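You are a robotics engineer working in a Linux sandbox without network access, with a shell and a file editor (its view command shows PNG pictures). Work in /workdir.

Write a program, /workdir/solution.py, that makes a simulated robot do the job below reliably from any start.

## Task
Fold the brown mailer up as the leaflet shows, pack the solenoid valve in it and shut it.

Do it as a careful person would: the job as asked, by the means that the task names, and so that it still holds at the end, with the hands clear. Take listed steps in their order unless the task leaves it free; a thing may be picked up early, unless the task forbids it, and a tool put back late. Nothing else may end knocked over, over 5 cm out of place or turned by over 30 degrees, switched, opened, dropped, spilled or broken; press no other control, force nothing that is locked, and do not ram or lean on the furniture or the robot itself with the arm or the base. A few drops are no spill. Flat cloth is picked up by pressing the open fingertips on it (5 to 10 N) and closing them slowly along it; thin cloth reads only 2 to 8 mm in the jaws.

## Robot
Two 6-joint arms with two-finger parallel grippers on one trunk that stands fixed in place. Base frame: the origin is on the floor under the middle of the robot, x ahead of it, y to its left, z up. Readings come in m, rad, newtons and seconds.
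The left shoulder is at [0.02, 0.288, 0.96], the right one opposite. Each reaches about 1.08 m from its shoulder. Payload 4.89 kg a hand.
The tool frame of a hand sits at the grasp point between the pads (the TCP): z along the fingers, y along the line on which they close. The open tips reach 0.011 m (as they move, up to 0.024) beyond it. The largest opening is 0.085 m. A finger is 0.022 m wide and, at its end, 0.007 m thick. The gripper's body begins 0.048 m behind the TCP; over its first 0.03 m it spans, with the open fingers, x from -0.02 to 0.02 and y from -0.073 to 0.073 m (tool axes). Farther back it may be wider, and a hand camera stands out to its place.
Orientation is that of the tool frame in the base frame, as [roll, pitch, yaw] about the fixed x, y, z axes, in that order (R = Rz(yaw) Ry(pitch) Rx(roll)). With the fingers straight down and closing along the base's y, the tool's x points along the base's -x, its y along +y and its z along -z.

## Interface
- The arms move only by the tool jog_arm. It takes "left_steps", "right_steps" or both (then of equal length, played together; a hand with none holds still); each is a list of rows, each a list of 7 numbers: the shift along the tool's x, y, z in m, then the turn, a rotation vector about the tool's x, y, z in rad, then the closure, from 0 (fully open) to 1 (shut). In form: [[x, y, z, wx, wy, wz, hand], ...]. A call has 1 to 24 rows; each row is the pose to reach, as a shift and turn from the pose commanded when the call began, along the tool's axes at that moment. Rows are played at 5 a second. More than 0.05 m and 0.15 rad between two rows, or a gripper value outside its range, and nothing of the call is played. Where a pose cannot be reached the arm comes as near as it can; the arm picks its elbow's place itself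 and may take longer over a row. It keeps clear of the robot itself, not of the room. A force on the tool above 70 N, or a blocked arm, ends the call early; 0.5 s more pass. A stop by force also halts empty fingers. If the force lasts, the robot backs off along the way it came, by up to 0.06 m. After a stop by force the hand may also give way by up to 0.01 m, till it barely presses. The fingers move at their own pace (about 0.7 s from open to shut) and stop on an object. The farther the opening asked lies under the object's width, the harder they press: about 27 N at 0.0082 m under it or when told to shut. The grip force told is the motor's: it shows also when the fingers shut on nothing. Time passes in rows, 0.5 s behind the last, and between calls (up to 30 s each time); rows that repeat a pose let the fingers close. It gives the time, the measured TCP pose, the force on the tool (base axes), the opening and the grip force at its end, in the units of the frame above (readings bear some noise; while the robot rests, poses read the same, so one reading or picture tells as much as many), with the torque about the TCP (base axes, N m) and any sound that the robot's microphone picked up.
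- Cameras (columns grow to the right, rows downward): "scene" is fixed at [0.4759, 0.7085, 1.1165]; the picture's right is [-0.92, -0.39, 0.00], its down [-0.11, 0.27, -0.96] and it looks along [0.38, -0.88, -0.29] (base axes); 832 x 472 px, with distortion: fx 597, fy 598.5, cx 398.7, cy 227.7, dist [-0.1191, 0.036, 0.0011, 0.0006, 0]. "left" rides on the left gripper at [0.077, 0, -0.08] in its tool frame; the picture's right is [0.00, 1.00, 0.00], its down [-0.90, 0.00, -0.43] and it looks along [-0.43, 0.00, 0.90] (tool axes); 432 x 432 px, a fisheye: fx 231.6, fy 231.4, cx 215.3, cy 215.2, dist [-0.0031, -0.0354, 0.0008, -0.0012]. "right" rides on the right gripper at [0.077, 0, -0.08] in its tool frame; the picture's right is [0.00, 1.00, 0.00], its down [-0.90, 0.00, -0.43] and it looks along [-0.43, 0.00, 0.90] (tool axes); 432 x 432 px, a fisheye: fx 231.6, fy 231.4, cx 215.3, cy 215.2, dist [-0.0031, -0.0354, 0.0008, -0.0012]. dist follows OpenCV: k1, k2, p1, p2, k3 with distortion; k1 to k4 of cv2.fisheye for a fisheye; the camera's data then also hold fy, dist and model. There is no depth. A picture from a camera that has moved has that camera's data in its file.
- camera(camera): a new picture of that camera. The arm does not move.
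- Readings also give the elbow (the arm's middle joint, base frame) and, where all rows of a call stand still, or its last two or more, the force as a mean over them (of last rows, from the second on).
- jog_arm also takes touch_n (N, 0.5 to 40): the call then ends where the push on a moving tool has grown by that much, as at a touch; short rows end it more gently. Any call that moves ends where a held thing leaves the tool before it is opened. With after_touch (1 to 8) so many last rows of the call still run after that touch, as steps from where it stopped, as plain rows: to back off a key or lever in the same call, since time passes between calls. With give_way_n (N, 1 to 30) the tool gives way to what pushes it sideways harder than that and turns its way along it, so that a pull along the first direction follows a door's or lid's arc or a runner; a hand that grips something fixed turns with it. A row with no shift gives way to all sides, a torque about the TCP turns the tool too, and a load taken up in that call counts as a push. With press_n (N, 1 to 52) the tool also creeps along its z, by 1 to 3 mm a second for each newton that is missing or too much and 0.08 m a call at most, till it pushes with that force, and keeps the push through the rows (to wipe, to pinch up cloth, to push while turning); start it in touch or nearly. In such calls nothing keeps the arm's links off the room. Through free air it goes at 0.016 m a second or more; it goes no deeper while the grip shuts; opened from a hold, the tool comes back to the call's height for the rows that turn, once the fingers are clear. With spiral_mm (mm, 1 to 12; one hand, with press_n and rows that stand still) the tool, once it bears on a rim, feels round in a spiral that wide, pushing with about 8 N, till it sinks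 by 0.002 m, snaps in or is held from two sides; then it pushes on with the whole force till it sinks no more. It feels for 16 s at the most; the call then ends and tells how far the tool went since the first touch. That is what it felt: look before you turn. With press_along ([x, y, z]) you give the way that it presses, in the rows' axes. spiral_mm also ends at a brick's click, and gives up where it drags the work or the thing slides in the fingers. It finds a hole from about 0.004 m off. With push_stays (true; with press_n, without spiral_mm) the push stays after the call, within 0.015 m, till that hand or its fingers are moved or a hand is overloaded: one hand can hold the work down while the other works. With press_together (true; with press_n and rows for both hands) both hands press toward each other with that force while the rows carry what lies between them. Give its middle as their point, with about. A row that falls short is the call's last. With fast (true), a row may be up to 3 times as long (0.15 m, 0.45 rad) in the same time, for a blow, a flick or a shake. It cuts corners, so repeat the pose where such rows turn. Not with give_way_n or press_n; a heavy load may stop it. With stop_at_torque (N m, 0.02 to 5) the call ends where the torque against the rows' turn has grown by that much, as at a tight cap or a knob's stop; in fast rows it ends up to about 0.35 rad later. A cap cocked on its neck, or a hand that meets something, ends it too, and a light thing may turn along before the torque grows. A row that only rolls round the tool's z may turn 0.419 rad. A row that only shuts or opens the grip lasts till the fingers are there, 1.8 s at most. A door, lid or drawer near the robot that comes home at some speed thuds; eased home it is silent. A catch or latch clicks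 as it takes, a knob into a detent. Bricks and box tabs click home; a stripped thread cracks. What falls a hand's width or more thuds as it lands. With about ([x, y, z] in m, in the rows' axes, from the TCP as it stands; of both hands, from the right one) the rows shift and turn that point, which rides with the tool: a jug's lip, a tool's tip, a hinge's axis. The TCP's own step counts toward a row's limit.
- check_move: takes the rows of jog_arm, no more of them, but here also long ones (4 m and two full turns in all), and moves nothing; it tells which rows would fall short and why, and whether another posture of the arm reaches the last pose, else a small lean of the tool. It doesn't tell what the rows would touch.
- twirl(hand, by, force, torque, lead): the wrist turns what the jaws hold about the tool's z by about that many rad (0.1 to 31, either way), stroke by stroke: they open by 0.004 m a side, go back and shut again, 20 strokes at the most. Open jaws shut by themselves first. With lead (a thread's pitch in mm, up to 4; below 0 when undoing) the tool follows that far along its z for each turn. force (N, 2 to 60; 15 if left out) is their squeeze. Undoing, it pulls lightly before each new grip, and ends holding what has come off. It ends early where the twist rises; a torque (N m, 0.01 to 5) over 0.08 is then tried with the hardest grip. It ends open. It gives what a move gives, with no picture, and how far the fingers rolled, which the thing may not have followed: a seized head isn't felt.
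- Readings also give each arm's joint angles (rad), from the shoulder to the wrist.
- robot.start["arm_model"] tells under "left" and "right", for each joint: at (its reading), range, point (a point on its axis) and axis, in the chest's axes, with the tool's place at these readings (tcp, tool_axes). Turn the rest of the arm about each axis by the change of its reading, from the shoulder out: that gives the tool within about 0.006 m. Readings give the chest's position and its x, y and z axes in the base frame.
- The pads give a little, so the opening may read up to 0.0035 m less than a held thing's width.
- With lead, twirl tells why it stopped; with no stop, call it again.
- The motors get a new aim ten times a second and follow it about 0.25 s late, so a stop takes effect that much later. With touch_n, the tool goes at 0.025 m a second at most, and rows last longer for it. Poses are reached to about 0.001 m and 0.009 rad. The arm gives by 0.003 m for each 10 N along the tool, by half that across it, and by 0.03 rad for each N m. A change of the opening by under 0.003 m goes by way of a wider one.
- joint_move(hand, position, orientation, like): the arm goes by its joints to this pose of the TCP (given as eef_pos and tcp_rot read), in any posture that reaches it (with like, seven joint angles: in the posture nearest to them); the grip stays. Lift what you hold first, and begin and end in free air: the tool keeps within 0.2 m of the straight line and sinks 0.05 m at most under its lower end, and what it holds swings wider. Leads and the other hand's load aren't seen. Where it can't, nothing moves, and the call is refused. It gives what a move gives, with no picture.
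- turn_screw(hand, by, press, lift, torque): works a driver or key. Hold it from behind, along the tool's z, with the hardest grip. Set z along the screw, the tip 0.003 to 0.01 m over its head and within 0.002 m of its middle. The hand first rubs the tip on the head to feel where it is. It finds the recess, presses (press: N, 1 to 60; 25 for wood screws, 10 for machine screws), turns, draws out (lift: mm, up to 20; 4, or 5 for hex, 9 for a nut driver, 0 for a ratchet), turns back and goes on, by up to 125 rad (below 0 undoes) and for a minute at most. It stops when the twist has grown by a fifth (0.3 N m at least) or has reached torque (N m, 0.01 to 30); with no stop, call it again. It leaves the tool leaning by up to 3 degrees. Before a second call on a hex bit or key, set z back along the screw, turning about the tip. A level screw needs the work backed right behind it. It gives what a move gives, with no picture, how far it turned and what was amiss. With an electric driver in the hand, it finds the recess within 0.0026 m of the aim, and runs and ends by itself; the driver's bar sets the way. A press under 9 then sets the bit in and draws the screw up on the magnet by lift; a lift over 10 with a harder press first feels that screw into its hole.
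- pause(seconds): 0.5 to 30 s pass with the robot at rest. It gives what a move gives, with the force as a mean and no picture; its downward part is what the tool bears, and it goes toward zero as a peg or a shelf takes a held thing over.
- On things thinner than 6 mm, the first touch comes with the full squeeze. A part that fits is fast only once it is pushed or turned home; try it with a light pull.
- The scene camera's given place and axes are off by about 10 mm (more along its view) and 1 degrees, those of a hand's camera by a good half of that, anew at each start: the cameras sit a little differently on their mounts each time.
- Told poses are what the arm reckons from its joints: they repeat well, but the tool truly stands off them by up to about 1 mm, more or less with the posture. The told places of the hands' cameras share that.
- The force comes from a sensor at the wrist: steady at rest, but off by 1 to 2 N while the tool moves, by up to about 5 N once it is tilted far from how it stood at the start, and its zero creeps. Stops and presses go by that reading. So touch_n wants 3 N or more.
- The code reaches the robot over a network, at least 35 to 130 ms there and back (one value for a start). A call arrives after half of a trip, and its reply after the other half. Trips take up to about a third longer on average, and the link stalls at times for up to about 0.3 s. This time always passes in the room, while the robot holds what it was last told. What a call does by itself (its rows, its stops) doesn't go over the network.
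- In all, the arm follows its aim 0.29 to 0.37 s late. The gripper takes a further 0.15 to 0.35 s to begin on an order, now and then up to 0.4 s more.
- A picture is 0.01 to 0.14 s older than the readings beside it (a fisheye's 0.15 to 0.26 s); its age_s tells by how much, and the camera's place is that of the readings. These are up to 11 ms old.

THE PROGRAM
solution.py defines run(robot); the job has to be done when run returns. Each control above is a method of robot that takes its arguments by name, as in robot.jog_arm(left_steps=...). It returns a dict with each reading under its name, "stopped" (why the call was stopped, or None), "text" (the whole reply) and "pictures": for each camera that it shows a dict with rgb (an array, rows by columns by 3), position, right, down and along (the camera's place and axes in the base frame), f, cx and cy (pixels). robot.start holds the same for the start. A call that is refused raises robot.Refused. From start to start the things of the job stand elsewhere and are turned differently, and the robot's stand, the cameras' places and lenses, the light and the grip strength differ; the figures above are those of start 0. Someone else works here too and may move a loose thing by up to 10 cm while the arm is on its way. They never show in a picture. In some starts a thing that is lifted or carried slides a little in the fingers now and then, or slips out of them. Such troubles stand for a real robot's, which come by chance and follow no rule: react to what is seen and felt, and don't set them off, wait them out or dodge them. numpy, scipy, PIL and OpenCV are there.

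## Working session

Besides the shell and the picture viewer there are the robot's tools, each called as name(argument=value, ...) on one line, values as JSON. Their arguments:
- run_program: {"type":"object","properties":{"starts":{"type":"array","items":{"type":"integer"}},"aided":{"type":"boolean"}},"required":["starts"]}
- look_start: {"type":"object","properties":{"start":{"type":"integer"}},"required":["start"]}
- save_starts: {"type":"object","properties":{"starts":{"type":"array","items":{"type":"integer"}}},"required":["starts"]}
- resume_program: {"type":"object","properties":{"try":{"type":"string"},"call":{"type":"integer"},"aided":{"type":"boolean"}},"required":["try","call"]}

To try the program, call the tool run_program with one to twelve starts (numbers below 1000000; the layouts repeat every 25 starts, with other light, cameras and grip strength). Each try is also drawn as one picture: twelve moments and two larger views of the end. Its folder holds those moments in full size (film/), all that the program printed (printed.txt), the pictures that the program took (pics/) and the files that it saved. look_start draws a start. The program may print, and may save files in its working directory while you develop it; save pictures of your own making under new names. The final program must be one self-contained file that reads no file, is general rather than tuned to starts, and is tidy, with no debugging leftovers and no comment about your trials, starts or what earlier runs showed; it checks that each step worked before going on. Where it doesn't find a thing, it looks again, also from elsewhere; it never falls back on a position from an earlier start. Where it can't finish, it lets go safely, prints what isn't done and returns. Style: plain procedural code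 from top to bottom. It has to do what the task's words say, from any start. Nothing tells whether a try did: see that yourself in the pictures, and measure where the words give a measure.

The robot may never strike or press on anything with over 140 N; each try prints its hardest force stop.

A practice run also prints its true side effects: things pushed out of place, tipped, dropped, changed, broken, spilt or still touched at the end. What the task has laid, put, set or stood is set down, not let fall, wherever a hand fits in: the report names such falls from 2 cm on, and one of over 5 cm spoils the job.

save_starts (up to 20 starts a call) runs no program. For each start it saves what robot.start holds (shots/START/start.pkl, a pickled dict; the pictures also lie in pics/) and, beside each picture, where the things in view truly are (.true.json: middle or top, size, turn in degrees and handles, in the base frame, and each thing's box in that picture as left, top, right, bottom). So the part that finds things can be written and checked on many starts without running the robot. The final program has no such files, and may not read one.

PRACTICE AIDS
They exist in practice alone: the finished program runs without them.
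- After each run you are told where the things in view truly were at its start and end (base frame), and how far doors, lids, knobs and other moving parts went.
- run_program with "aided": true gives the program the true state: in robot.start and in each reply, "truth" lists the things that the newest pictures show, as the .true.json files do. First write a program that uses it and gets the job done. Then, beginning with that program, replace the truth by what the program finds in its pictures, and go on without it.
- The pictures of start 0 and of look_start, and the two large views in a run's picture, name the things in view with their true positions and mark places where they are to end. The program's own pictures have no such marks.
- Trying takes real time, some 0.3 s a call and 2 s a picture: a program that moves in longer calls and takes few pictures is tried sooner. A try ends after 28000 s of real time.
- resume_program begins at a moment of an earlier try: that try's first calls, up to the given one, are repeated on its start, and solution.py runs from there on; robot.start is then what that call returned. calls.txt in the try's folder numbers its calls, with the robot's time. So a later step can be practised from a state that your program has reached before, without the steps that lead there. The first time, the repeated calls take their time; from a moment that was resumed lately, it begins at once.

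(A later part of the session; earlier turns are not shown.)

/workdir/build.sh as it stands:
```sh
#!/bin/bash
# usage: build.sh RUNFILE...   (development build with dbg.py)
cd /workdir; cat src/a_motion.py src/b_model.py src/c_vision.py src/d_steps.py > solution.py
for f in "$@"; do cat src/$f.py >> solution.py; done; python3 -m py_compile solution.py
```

```bash
cd /workdir
./build.sh e_run dbg
```

```text
(no output)
```

run_program(starts=[9,0,1,3,6,8,10,12,13,17], aided=true)

```text
start 9: the program ran to its end; ended at 450 s after 226 calls; force stops 0; side effects: none; picture: runs/045_start9/film.png
truly, at the start (base frame, m): brown mailer middle [0.655, -0.272, 0.741], turned -88.0 degrees; solenoid valve middle [0.911, -0.48, 0.753], turned 37.0 degrees; brown mailer inside top [0.659, -0.272, 0.743], turned -88.0 degrees; brown mailer left inner wall middle [0.648, -0.09, 0.741], turned to 0.0 degrees (shut 90.0, open 0.0); brown mailer right front ear middle [0.58, -0.389, 0.741], turned to -0.0 degrees (shut 90.0, open 0.0); brown mailer left wall top middle [0.649, -0.12, 0.741], turned to 0.0 degrees (shut 90.0, open 0.0); brown mailer left front ear middle [0.571, -0.162, 0.741], turned to -0.0 degrees (shut 90.0, open 0.0); brown mailer left outer wall middle [0.65, -0.151, 0.741], turned to -0.0 degrees (shut 90.0, open 0.0); brown mailer right inner wall middle [0.663, -0.454, 0.741], turned to 0.0 degrees (shut 90.0, open 0.0); brown mailer right wall top middle [0.662, -0.424, 0.741], turned to 0.0 degrees (shut 90.0, open 0.0); brown mailer right outer wall middle [0.66, -0.393, 0.741], turned to -0.0 degrees (shut 90.0, open 0.0); brown mailer left back ear middle [0.731, -0.155, 0.741], turned to 0.0 degrees (shut 90.0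, open 0.0); brown mailer front wall middle [0.574, -0.275, 0.741], turned to -0.0 degrees (shut 90.0, open 0.0); brown mailer left lid wing middle [0.813, -0.163, 0.741], turned to 0.0 degrees (shut 90.0, open 0.0); brown mailer right back ear middle [0.74, -0.382, 0.741], turned to 0.0 degrees (shut 90.0, open 0.0); brown mailer back wall middle [0.737, -0.268, 0.741], turned to -0.0 degrees (shut 90.0, open 0.0)
truly, at the end (base frame, m): brown mailer right wall top middle [0.653, -0.082, 0.796], turned to 93.6 degrees (shut 90.0, open 0.0); brown mailer left wall top middle [0.649, 0.099, 0.796], turned to 94.1 degrees (shut 90.0, open 0.0); brown mailer left outer wall middle [0.649, 0.102, 0.769], turned to 89.5 degrees (shut 90.0, open 0.0); brown mailer right outer wall middle [0.653, -0.085, 0.769], turned to 89.5 degrees (shut 90.0, open 0.0); brown mailer left lid wing middle [0.65, 0.089, 0.774], turned to 93.1 degrees (shut 90.0, open 0.0); brown mailer right lid wing middle [0.653, -0.072, 0.774], turned to 95.2 degrees (shut 90.0, open 0.0); brown mailer left inner wall middle [0.649, 0.095, 0.769], turned to 85.1 degrees (shut 90.0, open 0.0); brown mailer right inner wall middle [0.653, -0.078, 0.769], turned to 85.6 degrees (shut 90.0, open 0.0); brown mailer lid middle [0.651, 0.009, 0.794], turned to 90.9 degrees (shut 90.0, open 0.0); brown mailer front wall middle [0.596, 0.007, 0.769], turned to 87.7 degrees (shut 90.0, open 0.0); brown mailer tuck flap middle [0.6, 0.008, 0.768], turned to 88.6 degrees (shut 90.0, open 0.0); brown mailer back wall middle [0.704, 0.01, 0.769], turned to 91.4 degrees (shut 90.0, open 0.0)
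truly, parts that move: brown mailer left inner wall turns from 90 (shut) to 0 (open) degrees: 0 at the start, 0 to 107.4 on the way, 85.1 at the end; brown mailer right front ear turns from 90 (shut) to 0 (open) degrees: -0 at the start, -0 to 157.7 on the way, 89.4 at the end; brown mailer left wall top turns from 90 (shut) to 0 (open) degrees: 0 at the start, 0 to 99.2 on the way, 94.1 at the end; brown mailer left front ear turns from 90 (shut) to 0 (open) degrees: -0 at the start, -0 to 155.4 on the way, 89.4 at the end; brown mailer left outer wall turns from 90 (shut) to 0 (open) degrees: -0 at the start, -0 to 90.5 on the way, 89.5 at the end; brown mailer right inner wall turns from 90 (shut) to 0 (open) degrees: 0 at the start, -0.1 to 108.4 on the way, 85.6 at the end; brown mailer right wall top turns from 90 (shut) to 0 (open) degrees: 0 at the start, 0 to 99.1 on the way, 93.6 at the end; brown mailer right outer wall turns from 90 (shut) to 0 (open) degrees: -0 at the start, -0 to 90.5 on the way, 89.5 at the end
The mailer is folded, packed and shut.

start 0: the program ran to its end; ended at 465 s after 223 calls; force stops 0; side effects: none; picture: runs/045_start0/film.png
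truly, at the start (base frame, m): brown mailer middle [0.759, 0.009, 0.741], turned -111.0 degrees; solenoid valve middle [0.726, -0.235, 0.753], turned 26.0 degrees; brown mailer inside top [0.762, 0.008, 0.743], turned -111.0 degrees; brown mailer right inner wall middle [0.693, -0.16, 0.741], turned to 0.0 degrees (shut 90.0, open 0.0); brown mailer front wall middle [0.683, 0.039, 0.741], turned to 0.0 degrees (shut 90.0, open 0.0); brown mailer right wall top middle [0.704, -0.132, 0.741], turned to 0.0 degrees (shut 90.0, open 0.0); brown mailer left front ear middle [0.725, 0.144, 0.741], turned to -0.0 degrees (shut 90.0, open 0.0); brown mailer right front ear middle [0.643, -0.067, 0.741], turned to -0.0 degrees (shut 90.0, open 0.0); brown mailer right outer wall middle [0.715, -0.103, 0.741], turned to -0.0 degrees (shut 90.0, open 0.0); brown mailer left outer wall middle [0.803, 0.122, 0.741], turned to -0.0 degrees (shut 90.0, open 0.0); brown mailer right back ear middle [0.792, -0.126, 0.741], turned to 0.0 degrees (shut 90.0, open 0.0); brown mailer left wall top middle [0.814, 0.151, 0.741], turned to 0.0 degrees (shut 90.0, open 0.0); brown mailer left inner wall middle [0.825, 0.179, 0.741], turned to 0.0 degrees (shut 90.0, open 0.0); brown mailer back wall middle [0.835, -0.02, 0.741], turned to -0.0 degrees (shut 90.0, open 0.0); brown mailer right lid wing middle [0.873, -0.145, 0.741], turned to 0.0 degrees (shut 90.0, open 0.0)
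truly, at the end (base frame, m): brown mailer left wall top middle [0.651, 0.1, 0.796], turned to 94.2 degrees (shut 90.0, open 0.0); brown mailer right wall top middle [0.654, -0.081, 0.796], turned to 92.7 degrees (shut 90.0, open 0.0); brown mailer left outer wall middle [0.651, 0.103, 0.769], turned to 89.5 degrees (shut 90.0, open 0.0); brown mailer right outer wall middle [0.654, -0.084, 0.769], turned to 89.5 degrees (shut 90.0, open 0.0); brown mailer left lid wing middle [0.651, 0.09, 0.775], turned to 95.0 degrees (shut 90.0, open 0.0); brown mailer right lid wing middle [0.655, -0.071, 0.775], turned to 94.3 degrees (shut 90.0, open 0.0); brown mailer left inner wall middle [0.651, 0.096, 0.769], turned to 85.0 degrees (shut 90.0, open 0.0); brown mailer right inner wall middle [0.654, -0.077, 0.769], turned to 86.6 degrees (shut 90.0, open 0.0); brown mailer lid middle [0.653, 0.01, 0.794], turned to 91.1 degrees (shut 90.0, open 0.0); brown mailer front wall middle [0.597, 0.008, 0.769], turned to 87.5 degrees (shut 90.0, open 0.0); brown mailer tuck flap middle [0.601, 0.008, 0.768], turned to 88.3 degrees (shut 90.0, open 0.0); brown mailer back wall middle [0.706, 0.011, 0.769], turned to 91.1 degrees (shut 90.0, open 0.0)
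truly, parts that move: brown mailer right inner wall turns from 90 (shut) to 0 (open) degrees: 0 at the start, 0 to 108.2 on the way, 86.6 at the end; brown mailer front wall turns from 90 (shut) to 0 (open) degrees: 0 at the start, -1 to 135.5 on the way, 87.5 at the end; brown mailer right wall top turns from 90 (shut) to 0 (open) degrees: 0 at the start, 0 to 99 on the way, 92.7 at the end; brown mailer left front ear turns from 90 (shut) to 0 (open) degrees: -0 at the start, -2.2 to 156.1 on the way, 89.4 at the end; brown mailer right front ear turns from 90 (shut) to 0 (open) degrees: -0 at the start, -2.2 to 157.7 on the way, 89.4 at the end; brown mailer right outer wall turns from 90 (shut) to 0 (open) degrees: -0 at the start, -0 to 90.5 on the way, 89.5 at the end; brown mailer left outer wall turns from 90 (shut) to 0 (open) degrees: -0 at the start, -0 to 90.5 on the way, 89.5 at the end; brown mailer right back ear turns from 90 (shut) to 0 (open) degrees: 0 at the start, -0.5 to 152.6 on the way, 89.5 at the end
The mailer is folded, packed and shut.

start 1: the program ran to its end; ended at 452 s after 211 calls; force stops 0; side effects: none; picture: runs/045_start1/film.png
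truly, at the start (base frame, m): brown mailer middle [0.726, -0.041, 0.741], turned -89.0 degrees; solenoid valve middle [0.801, -0.371, 0.753], turned 144.0 degrees; brown mailer inside top [0.73, -0.041, 0.743], turned -89.0 degrees; brown mailer left inner wall middle [0.722, 0.141, 0.741], turned to 0.0 degrees (shut 90.0, open 0.0); brown mailer left wall top middle [0.722, 0.111, 0.741], turned to 0.0 degrees (shut 90.0, open 0.0); brown mailer left front ear middle [0.643, 0.07, 0.741], turned to -0.0 degrees (shut 90.0, open 0.0); brown mailer left outer wall middle [0.723, 0.08, 0.741], turned to -0.0 degrees (shut 90.0, open 0.0); brown mailer left back ear middle [0.803, 0.074, 0.741], turned to 0.0 degrees (shut 90.0, open 0.0); brown mailer right inner wall middle [0.731, -0.223, 0.741], turned to 0.0 degrees (shut 90.0, open 0.0); brown mailer front wall middle [0.645, -0.043, 0.741], turned to -0.0 degrees (shut 90.0, open 0.0); brown mailer right wall top middle [0.73, -0.193, 0.741], turned to 0.0 degrees (shut 90.0, open 0.0); brown mailer right front ear middle [0.649, -0.157, 0.741], turned to -0.0 degrees (shut 90.0, open 0.0); brown mailer left lid wing middle [0.886, 0.065, 0.741], turned to 0.0 degrees (shut 90.0, open 0.0); brown mailer back wall middle [0.808, -0.039, 0.741], turned to -0.0 degrees (shut 90.0, open 0.0); brown mailer right outer wall middle [0.729, -0.162, 0.741], turned to -0.0 degrees (shut 90.0, open 0.0); brown mailer right back ear middle [0.809, -0.153, 0.741], turned to 0.0 degrees (shut 90.0, open 0.0)
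truly, at the end (base frame, m): brown mailer left wall top middle [0.697, 0.094, 0.796], turned to 93.5 degrees (shut 90.0, open 0.0); brown mailer right wall top middle [0.697, -0.087, 0.796], turned to 90.8 degrees (shut 90.0, open 0.0); brown mailer left outer wall middle [0.697, 0.097, 0.769], turned to 89.5 degrees (shut 90.0, open 0.0); brown mailer right outer wall middle [0.697, -0.09, 0.769], turned to 89.5 degrees (shut 90.0, open 0.0); brown mailer left lid wing middle [0.698, 0.084, 0.774], turned to 94.6 degrees (shut 90.0, open 0.0); brown mailer left inner wall middle [0.697, 0.09, 0.769], turned to 85.8 degrees (shut 90.0, open 0.0); brown mailer right inner wall middle [0.697, -0.083, 0.769], turned to 88.5 degrees (shut 90.0, open 0.0); brown mailer lid middle [0.697, 0.004, 0.794], turned to 91.1 degrees (shut 90.0, open 0.0); brown mailer front wall middle [0.642, 0.004, 0.769], turned to 88.4 degrees (shut 90.0, open 0.0); brown mailer tuck flap middle [0.646, 0.004, 0.768], turned to 88.4 degrees (shut 90.0, open 0.0)
truly, parts that move: brown mailer left inner wall turns from 90 (shut) to 0 (open) degrees: 0 at the start, 0 to 109.5 on the way, 85.8 at the end; brown mailer left wall top turns from 90 (shut) to 0 (open) degrees: 0 at the start, 0 to 99.2 on the way, 93.5 at the end; brown mailer left front ear turns from 90 (shut) to 0 (open) degrees: -0 at the start, -0 to 157.7 on the way, 89.5 at the end; brown mailer left outer wall turns from 90 (shut) to 0 (open) degrees: -0 at the start, -0 to 90.5 on the way, 89.5 at the end; brown mailer left back ear turns from 90 (shut) to 0 (open) degrees: 0 at the start, -1.4 to 153.5 on the way, 89.5 at the end; brown mailer right inner wall turns from 90 (shut) to 0 (open) degrees: 0 at the start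, 0 to 104.8 on the way, 88.5 at the end; brown mailer front wall turns from 90 (shut) to 0 (open) degrees: -0 at the start, -1 to 134.1 on the way, 88.4 at the end; brown mailer right wall top turns from 90 (shut) to 0 (open) degrees: 0 at the start, 0 to 99.2 on the way, 90.8 at the end
The mailer is folded, packed and shut.

start 3: the program ran to its end; ended at 448 s after 218 calls; force stops 0; side effects: none; picture: runs/045_start3/film.png
truly, at the start (base frame, m): brown mailer middle [0.78, 0.001, 0.741], turned -49.0 degrees; solenoid valve middle [0.833, -0.332, 0.753], turned 167.0 degrees; brown mailer inside top [0.783, 0.003, 0.743], turned -49.0 degrees; brown mailer left inner wall middle [0.661, 0.139, 0.741], turned to 0.0 degrees (shut 90.0, open 0.0); brown mailer left wall top middle [0.681, 0.116, 0.741], turned to 0.0 degrees (shut 90.0, open 0.0); brown mailer left front ear middle [0.645, 0.034, 0.741], turned to -0.0 degrees (shut 90.0, open 0.0); brown mailer left outer wall middle [0.701, 0.092, 0.741], turned to -0.0 degrees (shut 90.0, open 0.0); brown mailer left back ear middle [0.766, 0.139, 0.741], turned to 0.0 degrees (shut 90.0, open 0.0); brown mailer front wall middle [0.718, -0.052, 0.741], turned to 0.0 degrees (shut 90.0, open 0.0); brown mailer left lid wing middle [0.836, 0.184, 0.741], turned to 0.0 degrees (shut 90.0, open 0.0); brown mailer back wall middle [0.842, 0.054, 0.741], turned to -0.0 degrees (shut 90.0, open 0.0); brown mailer right front ear middle [0.793, -0.138, 0.741], turned to -0.0 degrees (shut 90.0, open 0.0); brown mailer lid middle [0.902, 0.106, 0.741], turned to -0.0 degrees (shut 90.0, open 0.0); brown mailer right outer wall middle [0.858, -0.091, 0.741], turned to -0.0 degrees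 (shut 90.0, open 0.0); brown mailer right back ear middle [0.914, -0.033, 0.741], turned to 0.0 degrees (shut 90.0, open 0.0); brown mailer right inner wall middle [0.898, -0.138, 0.741], turned to 0.0 degrees (shut 90.0, open 0.0)
truly, at the end (base frame, m): brown mailer right wall top middle [0.693, -0.078, 0.797], turned to 87.0 degrees (shut 90.0, open 0.0); brown mailer left wall top middle [0.69, 0.102, 0.797], turned to 88.2 degrees (shut 90.0, open 0.0); brown mailer right outer wall middle [0.693, -0.081, 0.769], turned to 89.5 degrees (shut 90.0, open 0.0); brown mailer left outer wall middle [0.69, 0.106, 0.769], turned to 89.5 degrees (shut 90.0, open 0.0); brown mailer right inner wall middle [0.693, -0.074, 0.77], turned to 92.3 degrees (shut 90.0, open 0.0); brown mailer left inner wall middle [0.69, 0.099, 0.77], turned to 91.1 degrees (shut 90.0, open 0.0); brown mailer lid middle [0.692, 0.012, 0.794], turned to 91.1 degrees (shut 90.0, open 0.0); brown mailer front wall middle [0.637, 0.011, 0.769], turned to 88.6 degrees (shut 90.0, open 0.0)
truly, parts that move: brown mailer left inner wall turns from 90 (shut) to 0 (open) degrees: 0 at the start, 0 to 109.8 on the way, 91.1 at the end; brown mailer left wall top turns from 90 (shut) to 0 (open) degrees: 0 at the start, 0 to 90.3 on the way, 88.2 at the end; brown mailer left front ear turns from 90 (shut) to 0 (open) degrees: -0 at the start, -0 to 156.6 on the way, 89.5 at the end; brown mailer left outer wall turns from 90 (shut) to 0 (open) degrees: -0 at the start, -0 to 90.5 on the way, 89.5 at the end; brown mailer left back ear turns from 90 (shut) to 0 (open) degrees: 0 at the start, -1.6 to 151.8 on the way, 89.5 at the end; brown mailer front wall turns from 90 (shut) to 0 (open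) degrees: 0 at the start, -0.9 to 131.2 on the way, 88.6 at the end; brown mailer left lid wing turns from 90 (shut) to 0 (open) degrees: 0 at the start, 0 to 163.6 on the way, 94.6 at the end; brown mailer back wall turns from 90 (shut) to 0 (open) degrees: -0 at the start, -0.6 to 135.1 on the way, 91.4 at the end
The mailer is folded, packed and shut.

start 6: the program ran to its end; ended at 443 s after 220 calls; force stops 1, the hardest at 70 N; side effects: none; picture: runs/045_start6/film.png
truly, at the start (base frame, m): brown mailer middle [0.727, 0.037, 0.741], turned -63.0 degrees; solenoid valve middle [0.938, -0.218, 0.753], turned 97.0 degrees; brown mailer inside top [0.731, 0.039, 0.743], turned -63.0 degrees; brown mailer left front ear middle [0.604, 0.102, 0.741], turned to -0.0 degrees (shut 90.0, open 0.0); brown mailer left inner wall middle [0.645, 0.199, 0.741], turned to 0.0 degrees (shut 90.0, open 0.0); brown mailer left wall top middle [0.658, 0.172, 0.741], turned to 0.0 degrees (shut 90.0, open 0.0); brown mailer left outer wall middle [0.672, 0.145, 0.741], turned to -0.0 degrees (shut 90.0, open 0.0); brown mailer left back ear middle [0.747, 0.175, 0.741], turned to 0.0 degrees (shut 90.0, open 0.0); brown mailer front wall middle [0.655, 0.0, 0.741], turned to 0.0 degrees (shut 90.0, open 0.0); brown mailer back wall middle [0.8, 0.074, 0.741], turned to -0.0 degrees (shut 90.0, open 0.0); brown mailer left lid wing middle [0.826, 0.201, 0.741], turned to 0.0 degrees (shut 90.0, open 0.0); brown mailer right front ear middle [0.707, -0.1, 0.741], turned to -0.0 degrees (shut 90.0, open 0.0); brown mailer lid middle [0.871, 0.11, 0.741], turned to -0.0 degrees (shut 90.0, open 0.0); brown mailer right outer wall middle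 [0.782, -0.071, 0.741], turned to -0.0 degrees (shut 90.0, open 0.0); brown mailer right inner wall middle [0.81, -0.125, 0.741], turned to 0.0 degrees (shut 90.0, open 0.0); brown mailer right back ear middle [0.85, -0.028, 0.741], turned to 0.0 degrees (shut 90.0, open 0.0)
truly, at the end (base frame, m): brown mailer left wall top middle [0.656, 0.096, 0.796], turned to 93.7 degrees (shut 90.0, open 0.0); brown mailer right wall top middle [0.651, -0.084, 0.796], turned to 92.6 degrees (shut 90.0, open 0.0); brown mailer left outer wall middle [0.656, 0.1, 0.769], turned to 89.5 degrees (shut 90.0, open 0.0); brown mailer right outer wall middle [0.651, -0.087, 0.769], turned to 89.5 degrees (shut 90.0, open 0.0); brown mailer left inner wall middle [0.656, 0.092, 0.769], turned to 85.6 degrees (shut 90.0, open 0.0); brown mailer right lid wing middle [0.652, -0.074, 0.774], turned to 94.5 degrees (shut 90.0, open 0.0); brown mailer right inner wall middle [0.652, -0.08, 0.769], turned to 86.7 degrees (shut 90.0, open 0.0); brown mailer lid middle [0.654, 0.006, 0.794], turned to 90.9 degrees (shut 90.0, open 0.0); brown mailer front wall middle [0.599, 0.007, 0.769], turned to 88.2 degrees (shut 90.0, open 0.0); brown mailer back wall middle [0.707, 0.005, 0.769], turned to 91.4 degrees (shut 90.0, open 0.0)
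truly, parts that move: brown mailer left front ear turns from 90 (shut) to 0 (open) degrees: -0 at the start, -0.2 to 157.8 on the way, 89.5 at the end; brown mailer left inner wall turns from 90 (shut) to 0 (open) degrees: 0 at the start, 0 to 106.3 on the way, 85.6 at the end; brown mailer left wall top turns from 90 (shut) to 0 (open) degrees: 0 at the start, 0 to 99.1 on the way, 93.7 at the end; brown mailer left outer wall turns from 90 (shut) to 0 (open) degrees: -0 at the start, -0 to 90.5 on the way, 89.5 at the end; brown mailer left back ear turns from 90 (shut) to 0 (open) degrees: 0 at the start, -1.3 to 154.3 on the way, 89.5 at the end; brown mailer front wall turns from 90 (shut) to 0 (open) degrees: 0 at the start, -0.9 to 134.2 on the way, 88.2 at the end; brown mailer back wall turns from 90 (shut) to 0 (open) degrees: -0 at the start, -0.6 to 134.9 on the way, 91.4 at the end; brown mailer left lid wing turns from 90 (shut) to 0 (open) degrees: 0 at the start, -1.1 to 163.1 on the way, 94.5 at the end
The mailer is folded, packed and shut.

start 8: the program ran to its end; ended at 452 s after 223 calls; force stops 0; side effects: none; picture: runs/045_start8/film.png
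truly, at the start (base frame, m): brown mailer middle [0.751, 0.125, 0.741], turned -102.0 degrees; solenoid valve middle [0.817, -0.196, 0.753], turned 111.0 degrees; brown mailer inside top [0.755, 0.124, 0.743], turned -102.0 degrees; brown mailer left front ear middle [0.696, 0.252, 0.741], turned to -0.0 degrees (shut 90.0, open 0.0); brown mailer front wall middle [0.671, 0.142, 0.741], turned to 0.0 degrees (shut 90.0, open 0.0); brown mailer left outer wall middle [0.776, 0.243, 0.741], turned to -0.0 degrees (shut 90.0, open 0.0); brown mailer left wall top middle [0.782, 0.273, 0.741], turned to 0.0 degrees (shut 90.0, open 0.0); brown mailer left inner wall middle [0.789, 0.303, 0.741], turned to 0.0 degrees (shut 90.0, open 0.0); brown mailer right front ear middle [0.649, 0.03, 0.741], turned to -0.0 degrees (shut 90.0, open 0.0); brown mailer left back ear middle [0.853, 0.219, 0.741], turned to 0.0 degrees (shut 90.0, open 0.0); brown mailer right inner wall middle [0.712, -0.054, 0.741], turned to 0.0 degrees (shut 90.0, open 0.0); brown mailer back wall middle [0.831, 0.107, 0.741], turned to -0.0 degrees (shut 90.0, open 0.0); brown mailer right outer wall middle [0.725, 0.006, 0.741], turned to -0.0 degrees (shut 90.0, open 0.0); brown mailer right wall top middle [0.719, -0.024, 0.741], turned to 0.0 degrees (shut 90.0, open 0.0)
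truly, at the end (base frame, m): brown mailer middle [0.705, 0.011, 0.741], turned -92.0 degrees; brown mailer left wall top middle [0.708, 0.101, 0.796], turned to 91.9 degrees (shut 90.0, open 0.0); brown mailer right wall top middle [0.701, -0.08, 0.797], turned to 90.0 degrees (shut 90.0, open 0.0); brown mailer left outer wall middle [0.708, 0.104, 0.769], turned to 89.5 degrees (shut 90.0, open 0.0); brown mailer right outer wall middle [0.701, -0.083, 0.769], turned to 89.5 degrees (shut 90.0, open 0.0); brown mailer left inner wall middle [0.708, 0.097, 0.769], turned to 87.3 degrees (shut 90.0, open 0.0); brown mailer right inner wall middle [0.702, -0.076, 0.77], turned to 89.3 degrees (shut 90.0, open 0.0); brown mailer lid middle [0.705, 0.011, 0.794], turned to 91.1 degrees (shut 90.0, open 0.0); brown mailer front wall middle [0.65, 0.013, 0.769], turned to 89.0 degrees (shut 90.0, open 0.0); brown mailer tuck flap middle [0.653, 0.013, 0.768], turned to 88.4 degrees (shut 90.0, open 0.0)
truly, parts that move: brown mailer left front ear turns from 90 (shut) to 0 (open) degrees: -0 at the start, -0.8 to 156.7 on the way, 89.5 at the end; brown mailer front wall turns from 90 (shut) to 0 (open) degrees: 0 at the start, -0.9 to 134.7 on the way, 89 at the end; brown mailer left outer wall turns from 90 (shut) to 0 (open) degrees: -0 at the start, -0 to 90.5 on the way, 89.5 at the end; brown mailer left wall top turns from 90 (shut) to 0 (open) degrees: 0 at the start, 0 to 99.3 on the way, 91.9 at the end; brown mailer left inner wall turns from 90 (shut) to 0 (open) degrees: 0 at the start, -0.1 to 107.2 on the way, 87.3 at the end; brown mailer right front ear turns from 90 (shut) to 0 (open) degrees: -0 at the start, -0.8 to 158.8 on the way, 89.5 at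 the end; brown mailer left back ear turns from 90 (shut) to 0 (open) degrees: 0 at the start, -1.4 to 152.6 on the way, 89.5 at the end; brown mailer right inner wall turns from 90 (shut) to 0 (open) degrees: 0 at the start, 0 to 106.8 on the way, 89.3 at the end
The mailer is folded, packed and shut.

start 10: the program ran to its end; ended at 459 s after 226 calls; force stops 0; side effects: none; picture: runs/045_start10/film.png
truly, at the start (base frame, m): brown mailer middle [0.742, -0.13, 0.741], turned -94.0 degrees; solenoid valve middle [0.853, -0.309, 0.753], turned 85.0 degrees; brown mailer inside top [0.746, -0.13, 0.743], turned -94.0 degrees; brown mailer left front ear middle [0.67, -0.011, 0.741], turned to -0.0 degrees (shut 90.0, open 0.0); brown mailer left inner wall middle [0.754, 0.052, 0.741], turned to 0.0 degrees (shut 90.0, open 0.0); brown mailer left wall top middle [0.752, 0.022, 0.741], turned to 0.0 degrees (shut 90.0, open 0.0); brown mailer right inner wall middle [0.729, -0.312, 0.741], turned to 0.0 degrees (shut 90.0, open 0.0); brown mailer right front ear middle [0.654, -0.237, 0.741], turned to -0.0 degrees (shut 90.0, open 0.0); brown mailer left outer wall middle [0.75, -0.009, 0.741], turned to -0.0 degrees (shut 90.0, open 0.0); brown mailer front wall middle [0.661, -0.124, 0.741], turned to 0.0 degrees (shut 90.0, open 0.0); brown mailer right wall top middle [0.731, -0.281, 0.741], turned to 0.0 degrees (shut 90.0, open 0.0); brown mailer right outer wall middle [0.733, -0.251, 0.741], turned to -0.0 degrees (shut 90.0, open 0.0); brown mailer left back ear middle [0.83, -0.022, 0.741], turned to 0.0 degrees (shut 90.0, open 0.0)
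truly, at the end (base frame, m): brown mailer right wall top middle [0.657, -0.078, 0.797], turned to 84.8 degrees (shut 90.0, open 0.0); brown mailer left wall top middle [0.654, 0.103, 0.796], turned to 94.3 degrees (shut 90.0, open 0.0); brown mailer right outer wall middle [0.657, -0.081, 0.769], turned to 89.5 degrees (shut 90.0, open 0.0); brown mailer left outer wall middle [0.654, 0.106, 0.769], turned to 89.5 degrees (shut 90.0, open 0.0); brown mailer right inner wall middle [0.657, -0.074, 0.77], turned to 94.4 degrees (shut 90.0, open 0.0); brown mailer left lid wing middle [0.654, 0.093, 0.774], turned to 93.7 degrees (shut 90.0, open 0.0); brown mailer left inner wall middle [0.654, 0.099, 0.769], turned to 84.9 degrees (shut 90.0, open 0.0); brown mailer lid middle [0.656, 0.012, 0.794], turned to 91.1 degrees (shut 90.0, open 0.0); brown mailer front wall middle [0.601, 0.012, 0.769], turned to 88.9 degrees (shut 90.0, open 0.0); brown mailer tuck flap middle [0.604, 0.012, 0.768], turned to 88.4 degrees (shut 90.0, open 0.0); brown mailer back wall middle [0.709, 0.013, 0.769], turned to 91.4 degrees (shut 90.0, open 0.0)
truly, parts that move: brown mailer left front ear turns from 90 (shut) to 0 (open) degrees: -0 at the start, -0.1 to 155.2 on the way, 89.5 at the end; brown mailer left inner wall turns from 90 (shut) to 0 (open) degrees: 0 at the start, 0 to 108.4 on the way, 84.9 at the end; brown mailer left wall top turns from 90 (shut) to 0 (open) degrees: 0 at the start, 0 to 99.1 on the way, 94.3 at the end; brown mailer right inner wall turns from 90 (shut) to 0 (open) degrees: 0 at the start, 0 to 108.8 on the way, 94.4 at the end; brown mailer right front ear turns from 90 (shut) to 0 (open) degrees: -0 at the start, -0.1 to 157.9 on the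 way, 89.5 at the end; brown mailer left outer wall turns from 90 (shut) to 0 (open) degrees: -0 at the start, -0 to 90.5 on the way, 89.5 at the end; brown mailer front wall turns from 90 (shut) to 0 (open) degrees: 0 at the start, -1 to 134.1 on the way, 88.9 at the end; brown mailer right wall top turns from 90 (shut) to 0 (open) degrees: 0 at the start, 0 to 99.2 on the way, 84.8 at the end
The mailer is folded, packed and shut.

start 12: the program ran to its end; ended at 456 s after 226 calls; force stops 0; side effects: none; picture: runs/045_start12/film.png
truly, at the start (base frame, m): brown mailer middle [0.741, 0.023, 0.741], turned -53.0 degrees; solenoid valve middle [0.68, -0.246, 0.753], turned 28.0 degrees; brown mailer inside top [0.744, 0.025, 0.743], turned -53.0 degrees; brown mailer left inner wall middle [0.63, 0.167, 0.741], turned to 0.0 degrees (shut 90.0, open 0.0); brown mailer left back ear middle [0.735, 0.161, 0.741], turned to 0.0 degrees (shut 90.0, open 0.0); brown mailer left lid wing middle [0.807, 0.202, 0.741], turned to 0.0 degrees (shut 90.0, open 0.0); brown mailer left wall top middle [0.648, 0.143, 0.741], turned to 0.0 degrees (shut 90.0, open 0.0); brown mailer left outer wall middle [0.667, 0.119, 0.741], turned to -0.0 degrees (shut 90.0, open 0.0); brown mailer right front ear middle [0.746, -0.116, 0.741], turned to -0.0 degrees (shut 90.0, open 0.0); brown mailer front wall middle [0.676, -0.027, 0.741], turned to 0.0 degrees (shut 90.0, open 0.0); brown mailer left front ear middle [0.608, 0.064, 0.741], turned to -0.0 degrees (shut 90.0, open 0.0); brown mailer lid middle [0.869, 0.121, 0.741], turned to -0.0 degrees (shut 90.0, open 0.0); brown mailer back wall middle [0.805, 0.072, 0.741], turned to -0.0 degrees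 (shut 90.0, open 0.0); brown mailer tuck flap middle [0.929, 0.167, 0.741], turned to -0.0 degrees (shut 90.0, open 0.0); brown mailer right outer wall middle [0.814, -0.073, 0.741], turned to -0.0 degrees (shut 90.0, open 0.0); brown mailer right wall top middle [0.833, -0.098, 0.741], turned to 0.0 degrees (shut 90.0, open 0.0)
truly, at the end (base frame, m): brown mailer middle [0.661, 0.007, 0.741], turned -92.0 degrees; brown mailer left wall top middle [0.664, 0.097, 0.796], turned to 93.7 degrees (shut 90.0, open 0.0); brown mailer right wall top middle [0.659, -0.083, 0.797], turned to 86.4 degrees (shut 90.0, open 0.0); brown mailer left outer wall middle [0.664, 0.101, 0.769], turned to 89.5 degrees (shut 90.0, open 0.0); brown mailer right outer wall middle [0.658, -0.086, 0.769], turned to 89.5 degrees (shut 90.0, open 0.0); brown mailer left inner wall middle [0.664, 0.094, 0.769], turned to 85.6 degrees (shut 90.0, open 0.0); brown mailer right inner wall middle [0.659, -0.079, 0.77], turned to 92.8 degrees (shut 90.0, open 0.0); brown mailer lid middle [0.663, 0.007, 0.794], turned to 92.2 degrees (shut 90.0, open 0.0); brown mailer front wall middle [0.607, 0.009, 0.769], turned to 90.2 degrees (shut 90.0, open 0.0)
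truly, parts that move: brown mailer left inner wall turns from 90 (shut) to 0 (open) degrees: 0 at the start, 0 to 108.9 on the way, 85.6 at the end; brown mailer left back ear turns from 90 (shut) to 0 (open) degrees: 0 at the start, -1.6 to 154.6 on the way, 89.5 at the end; brown mailer left lid wing turns from 90 (shut) to 0 (open) degrees: 0 at the start, 0 to 162.6 on the way, 94.1 at the end; brown mailer left wall top turns from 90 (shut) to 0 (open) degrees: 0 at the start, 0 to 99.1 on the way, 93.7 at the end; brown mailer left outer wall turns from 90 (shut) to 0 (open) degrees: -0 at the start, -0 to 90.5 on the way, 89.5 at the end; brown mailer right front ear turns from 90 (shut) to 0 (open) degrees: -0 at the start, -2.5 to 157.2 on the way, 89.5 at the end; brown mailer front wall turns from 90 (shut) to 0 (open) degrees: 0 at the start, -0.8 to 135.7 on the way, 90.2 at the end; brown mailer left front ear turns from 90 (shut) to 0 (open) degrees: -0 at the start, -2.5 to 156.7 on the way, 89.5 at the end
The mailer is folded, packed and shut.

start 13: the program ran to its end; ended at 460 s after 231 calls; force stops 0; side effects: none; picture: runs/045_start13/film.png
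truly, at the start (base frame, m): brown mailer middle [0.775, 0.063, 0.741], turned -61.0 degrees; solenoid valve middle [0.668, -0.236, 0.753], turned 152.0 degrees; brown mailer inside top [0.778, 0.065, 0.743], turned -61.0 degrees; brown mailer left inner wall middle [0.688, 0.223, 0.741], turned to 0.0 degrees (shut 90.0, open 0.0); brown mailer left front ear middle [0.65, 0.124, 0.741], turned to -0.0 degrees (shut 90.0, open 0.0); brown mailer left wall top middle [0.702, 0.196, 0.741], turned to 0.0 degrees (shut 90.0, open 0.0); brown mailer left outer wall middle [0.717, 0.169, 0.741], turned to -0.0 degrees (shut 90.0, open 0.0); brown mailer left back ear middle [0.791, 0.201, 0.741], turned to 0.0 degrees (shut 90.0, open 0.0); brown mailer front wall middle [0.703, 0.024, 0.741], turned to 0.0 degrees (shut 90.0, open 0.0); brown mailer left lid wing middle [0.868, 0.23, 0.741], turned to 0.0 degrees (shut 90.0, open 0.0); brown mailer back wall middle [0.846, 0.102, 0.741], turned to -0.0 degrees (shut 90.0, open 0.0); brown mailer right front ear middle [0.759, -0.075, 0.741], turned to -0.0 degrees (shut 90.0, open 0.0); brown mailer lid middle [0.917, 0.14, 0.741], turned to -0.0 degrees (shut 90.0, open 0.0)
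truly, at the end (base frame, m): brown mailer left wall top middle [0.652, 0.098, 0.796], turned to 94.3 degrees (shut 90.0, open 0.0); brown mailer right wall top middle [0.647, -0.083, 0.797], turned to 89.7 degrees (shut 90.0, open 0.0); brown mailer left outer wall middle [0.653, 0.101, 0.769], turned to 89.5 degrees (shut 90.0, open 0.0); brown mailer right outer wall middle [0.647, -0.086, 0.769], turned to 89.5 degrees (shut 90.0, open 0.0); brown mailer right lid wing middle [0.648, -0.073, 0.774], turned to 93.9 degrees (shut 90.0, open 0.0); brown mailer left inner wall middle [0.652, 0.094, 0.769], turned to 85.0 degrees (shut 90.0, open 0.0); brown mailer right inner wall middle [0.647, -0.079, 0.77], turned to 89.6 degrees (shut 90.0, open 0.0); brown mailer lid middle [0.65, 0.008, 0.794], turned to 91.1 degrees (shut 90.0, open 0.0); brown mailer front wall middle [0.595, 0.009, 0.769], turned to 88.8 degrees (shut 90.0, open 0.0); brown mailer back wall middle [0.703, 0.006, 0.769], turned to 91.4 degrees (shut 90.0, open 0.0)
truly, parts that move: brown mailer left inner wall turns from 90 (shut) to 0 (open) degrees: 0 at the start, 0 to 106.4 on the way, 85 at the end; brown mailer left front ear turns from 90 (shut) to 0 (open) degrees: -0 at the start, -0 to 156.2 on the way, 89.5 at the end; brown mailer left wall top turns from 90 (shut) to 0 (open) degrees: 0 at the start, 0 to 99.2 on the way, 94.3 at the end; brown mailer left outer wall turns from 90 (shut) to 0 (open) degrees: -0 at the start, -0 to 90.5 on the way, 89.5 at the end; brown mailer left back ear turns from 90 (shut) to 0 (open) degrees: 0 at the start, -1.1 to 153.7 on the way, 89.5 at the end; brown mailer front wall turns from 90 (shut) to 0 (open) degrees: 0 at the start, -1.1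 to 133.6 on the way, 88.8 at the end; brown mailer left lid wing turns from 90 (shut) to 0 (open) degrees: 0 at the start, 0 to 163.8 on the way, 94.7 at the end; brown mailer back wall turns from 90 (shut) to 0 (open) degrees: -0 at the start, -0.6 to 134.8 on the way, 91.4 at the end
The mailer is folded, packed and shut.

start 17: the program ran to its end; ended at 452 s after 224 calls; force stops 0; side effects: none; picture: runs/045_start17/film.png
truly, at the start (base frame, m): brown mailer middle [0.768, -0.116, 0.741], turned -131.0 degrees; solenoid valve middle [0.753, -0.321, 0.753], turned 45.0 degrees; brown mailer inside top [0.771, -0.118, 0.743], turned -131.0 degrees; brown mailer right inner wall middle [0.649, -0.253, 0.741], turned to 0.0 degrees (shut 90.0, open 0.0); brown mailer front wall middle [0.706, -0.063, 0.741], turned to 0.0 degrees (shut 90.0, open 0.0); brown mailer right wall top middle [0.668, -0.23, 0.741], turned to 0.0 degrees (shut 90.0, open 0.0); brown mailer left front ear middle [0.782, 0.023, 0.741], turned to -0.0 degrees (shut 90.0, open 0.0); brown mailer right outer wall middle [0.689, -0.207, 0.741], turned to -0.0 degrees (shut 90.0, open 0.0); brown mailer right front ear middle [0.633, -0.149, 0.741], turned to -0.0 degrees (shut 90.0, open 0.0); brown mailer right back ear middle [0.754, -0.254, 0.741], turned to 0.0 degrees (shut 90.0, open 0.0); brown mailer left outer wall middle [0.847, -0.024, 0.741], turned to -0.0 degrees (shut 90.0, open 0.0); brown mailer left wall top middle [0.867, -0.001, 0.741], turned to 0.0 degrees (shut 90.0, open 0.0); brown mailer left inner wall middle [0.887, 0.022, 0.741], turned to 0.0 degrees (shut 90.0, open 0.0); brown mailer right lid wing middle [0.824, -0.299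, 0.741], turned to 0.0 degrees (shut 90.0, open 0.0); brown mailer back wall middle [0.83, -0.169, 0.741], turned to -0.0 degrees (shut 90.0, open 0.0); brown mailer left back ear middle [0.903, -0.082, 0.741], turned to 0.0 degrees (shut 90.0, open 0.0)
truly, at the end (base frame, m): brown mailer right wall top middle [0.659, -0.076, 0.797], turned to 86.2 degrees (shut 90.0, open 0.0); brown mailer left wall top middle [0.65, 0.104, 0.796], turned to 94.1 degrees (shut 90.0, open 0.0); brown mailer right outer wall middle [0.659, -0.079, 0.769], turned to 89.5 degrees (shut 90.0, open 0.0); brown mailer left outer wall middle [0.65, 0.107, 0.769], turned to 89.5 degrees (shut 90.0, open 0.0); brown mailer right inner wall middle [0.659, -0.072, 0.77], turned to 93.0 degrees (shut 90.0, open 0.0); brown mailer left lid wing middle [0.651, 0.095, 0.774], turned to 93.6 degrees (shut 90.0, open 0.0); brown mailer left inner wall middle [0.65, 0.1, 0.769], turned to 85.2 degrees (shut 90.0, open 0.0); brown mailer lid middle [0.655, 0.014, 0.794], turned to 91.0 degrees (shut 90.0, open 0.0); brown mailer front wall middle [0.6, 0.011, 0.769], turned to 88.1 degrees (shut 90.0, open 0.0); brown mailer tuck flap middle [0.603, 0.011, 0.768], turned to 88.5 degrees (shut 90.0, open 0.0); brown mailer back wall middle [0.708, 0.017, 0.769], turned to 91.4 degrees (shut 90.0, open 0.0)
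truly, parts that move: brown mailer right inner wall turns from 90 (shut) to 0 (open) degrees: 0 at the start, 0 to 108.1 on the way, 93 at the end; brown mailer front wall turns from 90 (shut) to 0 (open) degrees: 0 at the start, -0.9 to 134.3 on the way, 88.1 at the end; brown mailer right wall top turns from 90 (shut) to 0 (open) degrees: 0 at the start, 0 to 99.1 on the way, 86.2 at the end; brown mailer left front ear turns from 90 (shut) to 0 (open) degrees: -0 at the start, -0.3 to 157.9 on the way, 89.5 at the end; brown mailer right outer wall turns from 90 (shut) to 0 (open) degrees: -0 at the start, -0 to 90.5 on the way, 89.5 at the end; brown mailer right front ear turns from 90 (shut) to 0 (open) degrees: -0 at the start, -0.3 to 157.7 on the way, 89.5 at the end; brown mailer right back ear turns from 90 (shut) to 0 (open) degrees: 0 at the start, -1.6 to 155.3 on the way, 89.5 at the end; brown mailer left outer wall turns from 90 (shut) to 0 (open) degrees: -0 at the start, -0 to 90.5 on the way, 89.5 at the end
The mailer is folded, packed and shut.
```

```bash
cd /workdir && ls && ls runs 2>/dev/null | tail -20; cat rl.sh; cat last.sh; cat build.sh
```

```text
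__pycache__
build.sh
dev
dev_old
last.sh
lg.sh
mk.sh
pics
res.py
rl.sh
runs
sh.sh
shots
solution.py
src
start0
tmp
042_start11
042_start21
042_start7
043_start7
044_start2
044_start21
044_start22
044_start23
044_start7
044_start9
045_start0
045_start1
045_start10
045_start12
045_start13
045_start17
045_start3
045_start6
045_start8
045_start9
#!/bin/bash
# compact log of a run: rl.sh RUN [width]
grep -v "scan " /workdir/runs/$1/log.txt | sed -E "s/box \[([^]]*)\]/\1/; s/, 0\.741//; s/ (LFe|RFe|LBe|RBe|Lo|Ro)=(89|90|91)\b//g; s/; the commanded pose[^']*//; s/array//g" | cut -c1-${2:-220}
#!/bin/bash
ls -d /workdir/runs/*/ | sort | tail -${1:-1} | head -1
#!/bin/bash
# usage: build.sh RUNFILE...   (development build with dbg.py)
cd /workdir; cat src/a_motion.py src/b_model.py src/c_vision.py src/d_steps.py > solution.py
for f in "$@"; do cat src/$f.py >> solution.py; done; python3 -m py_compile solution.py
```

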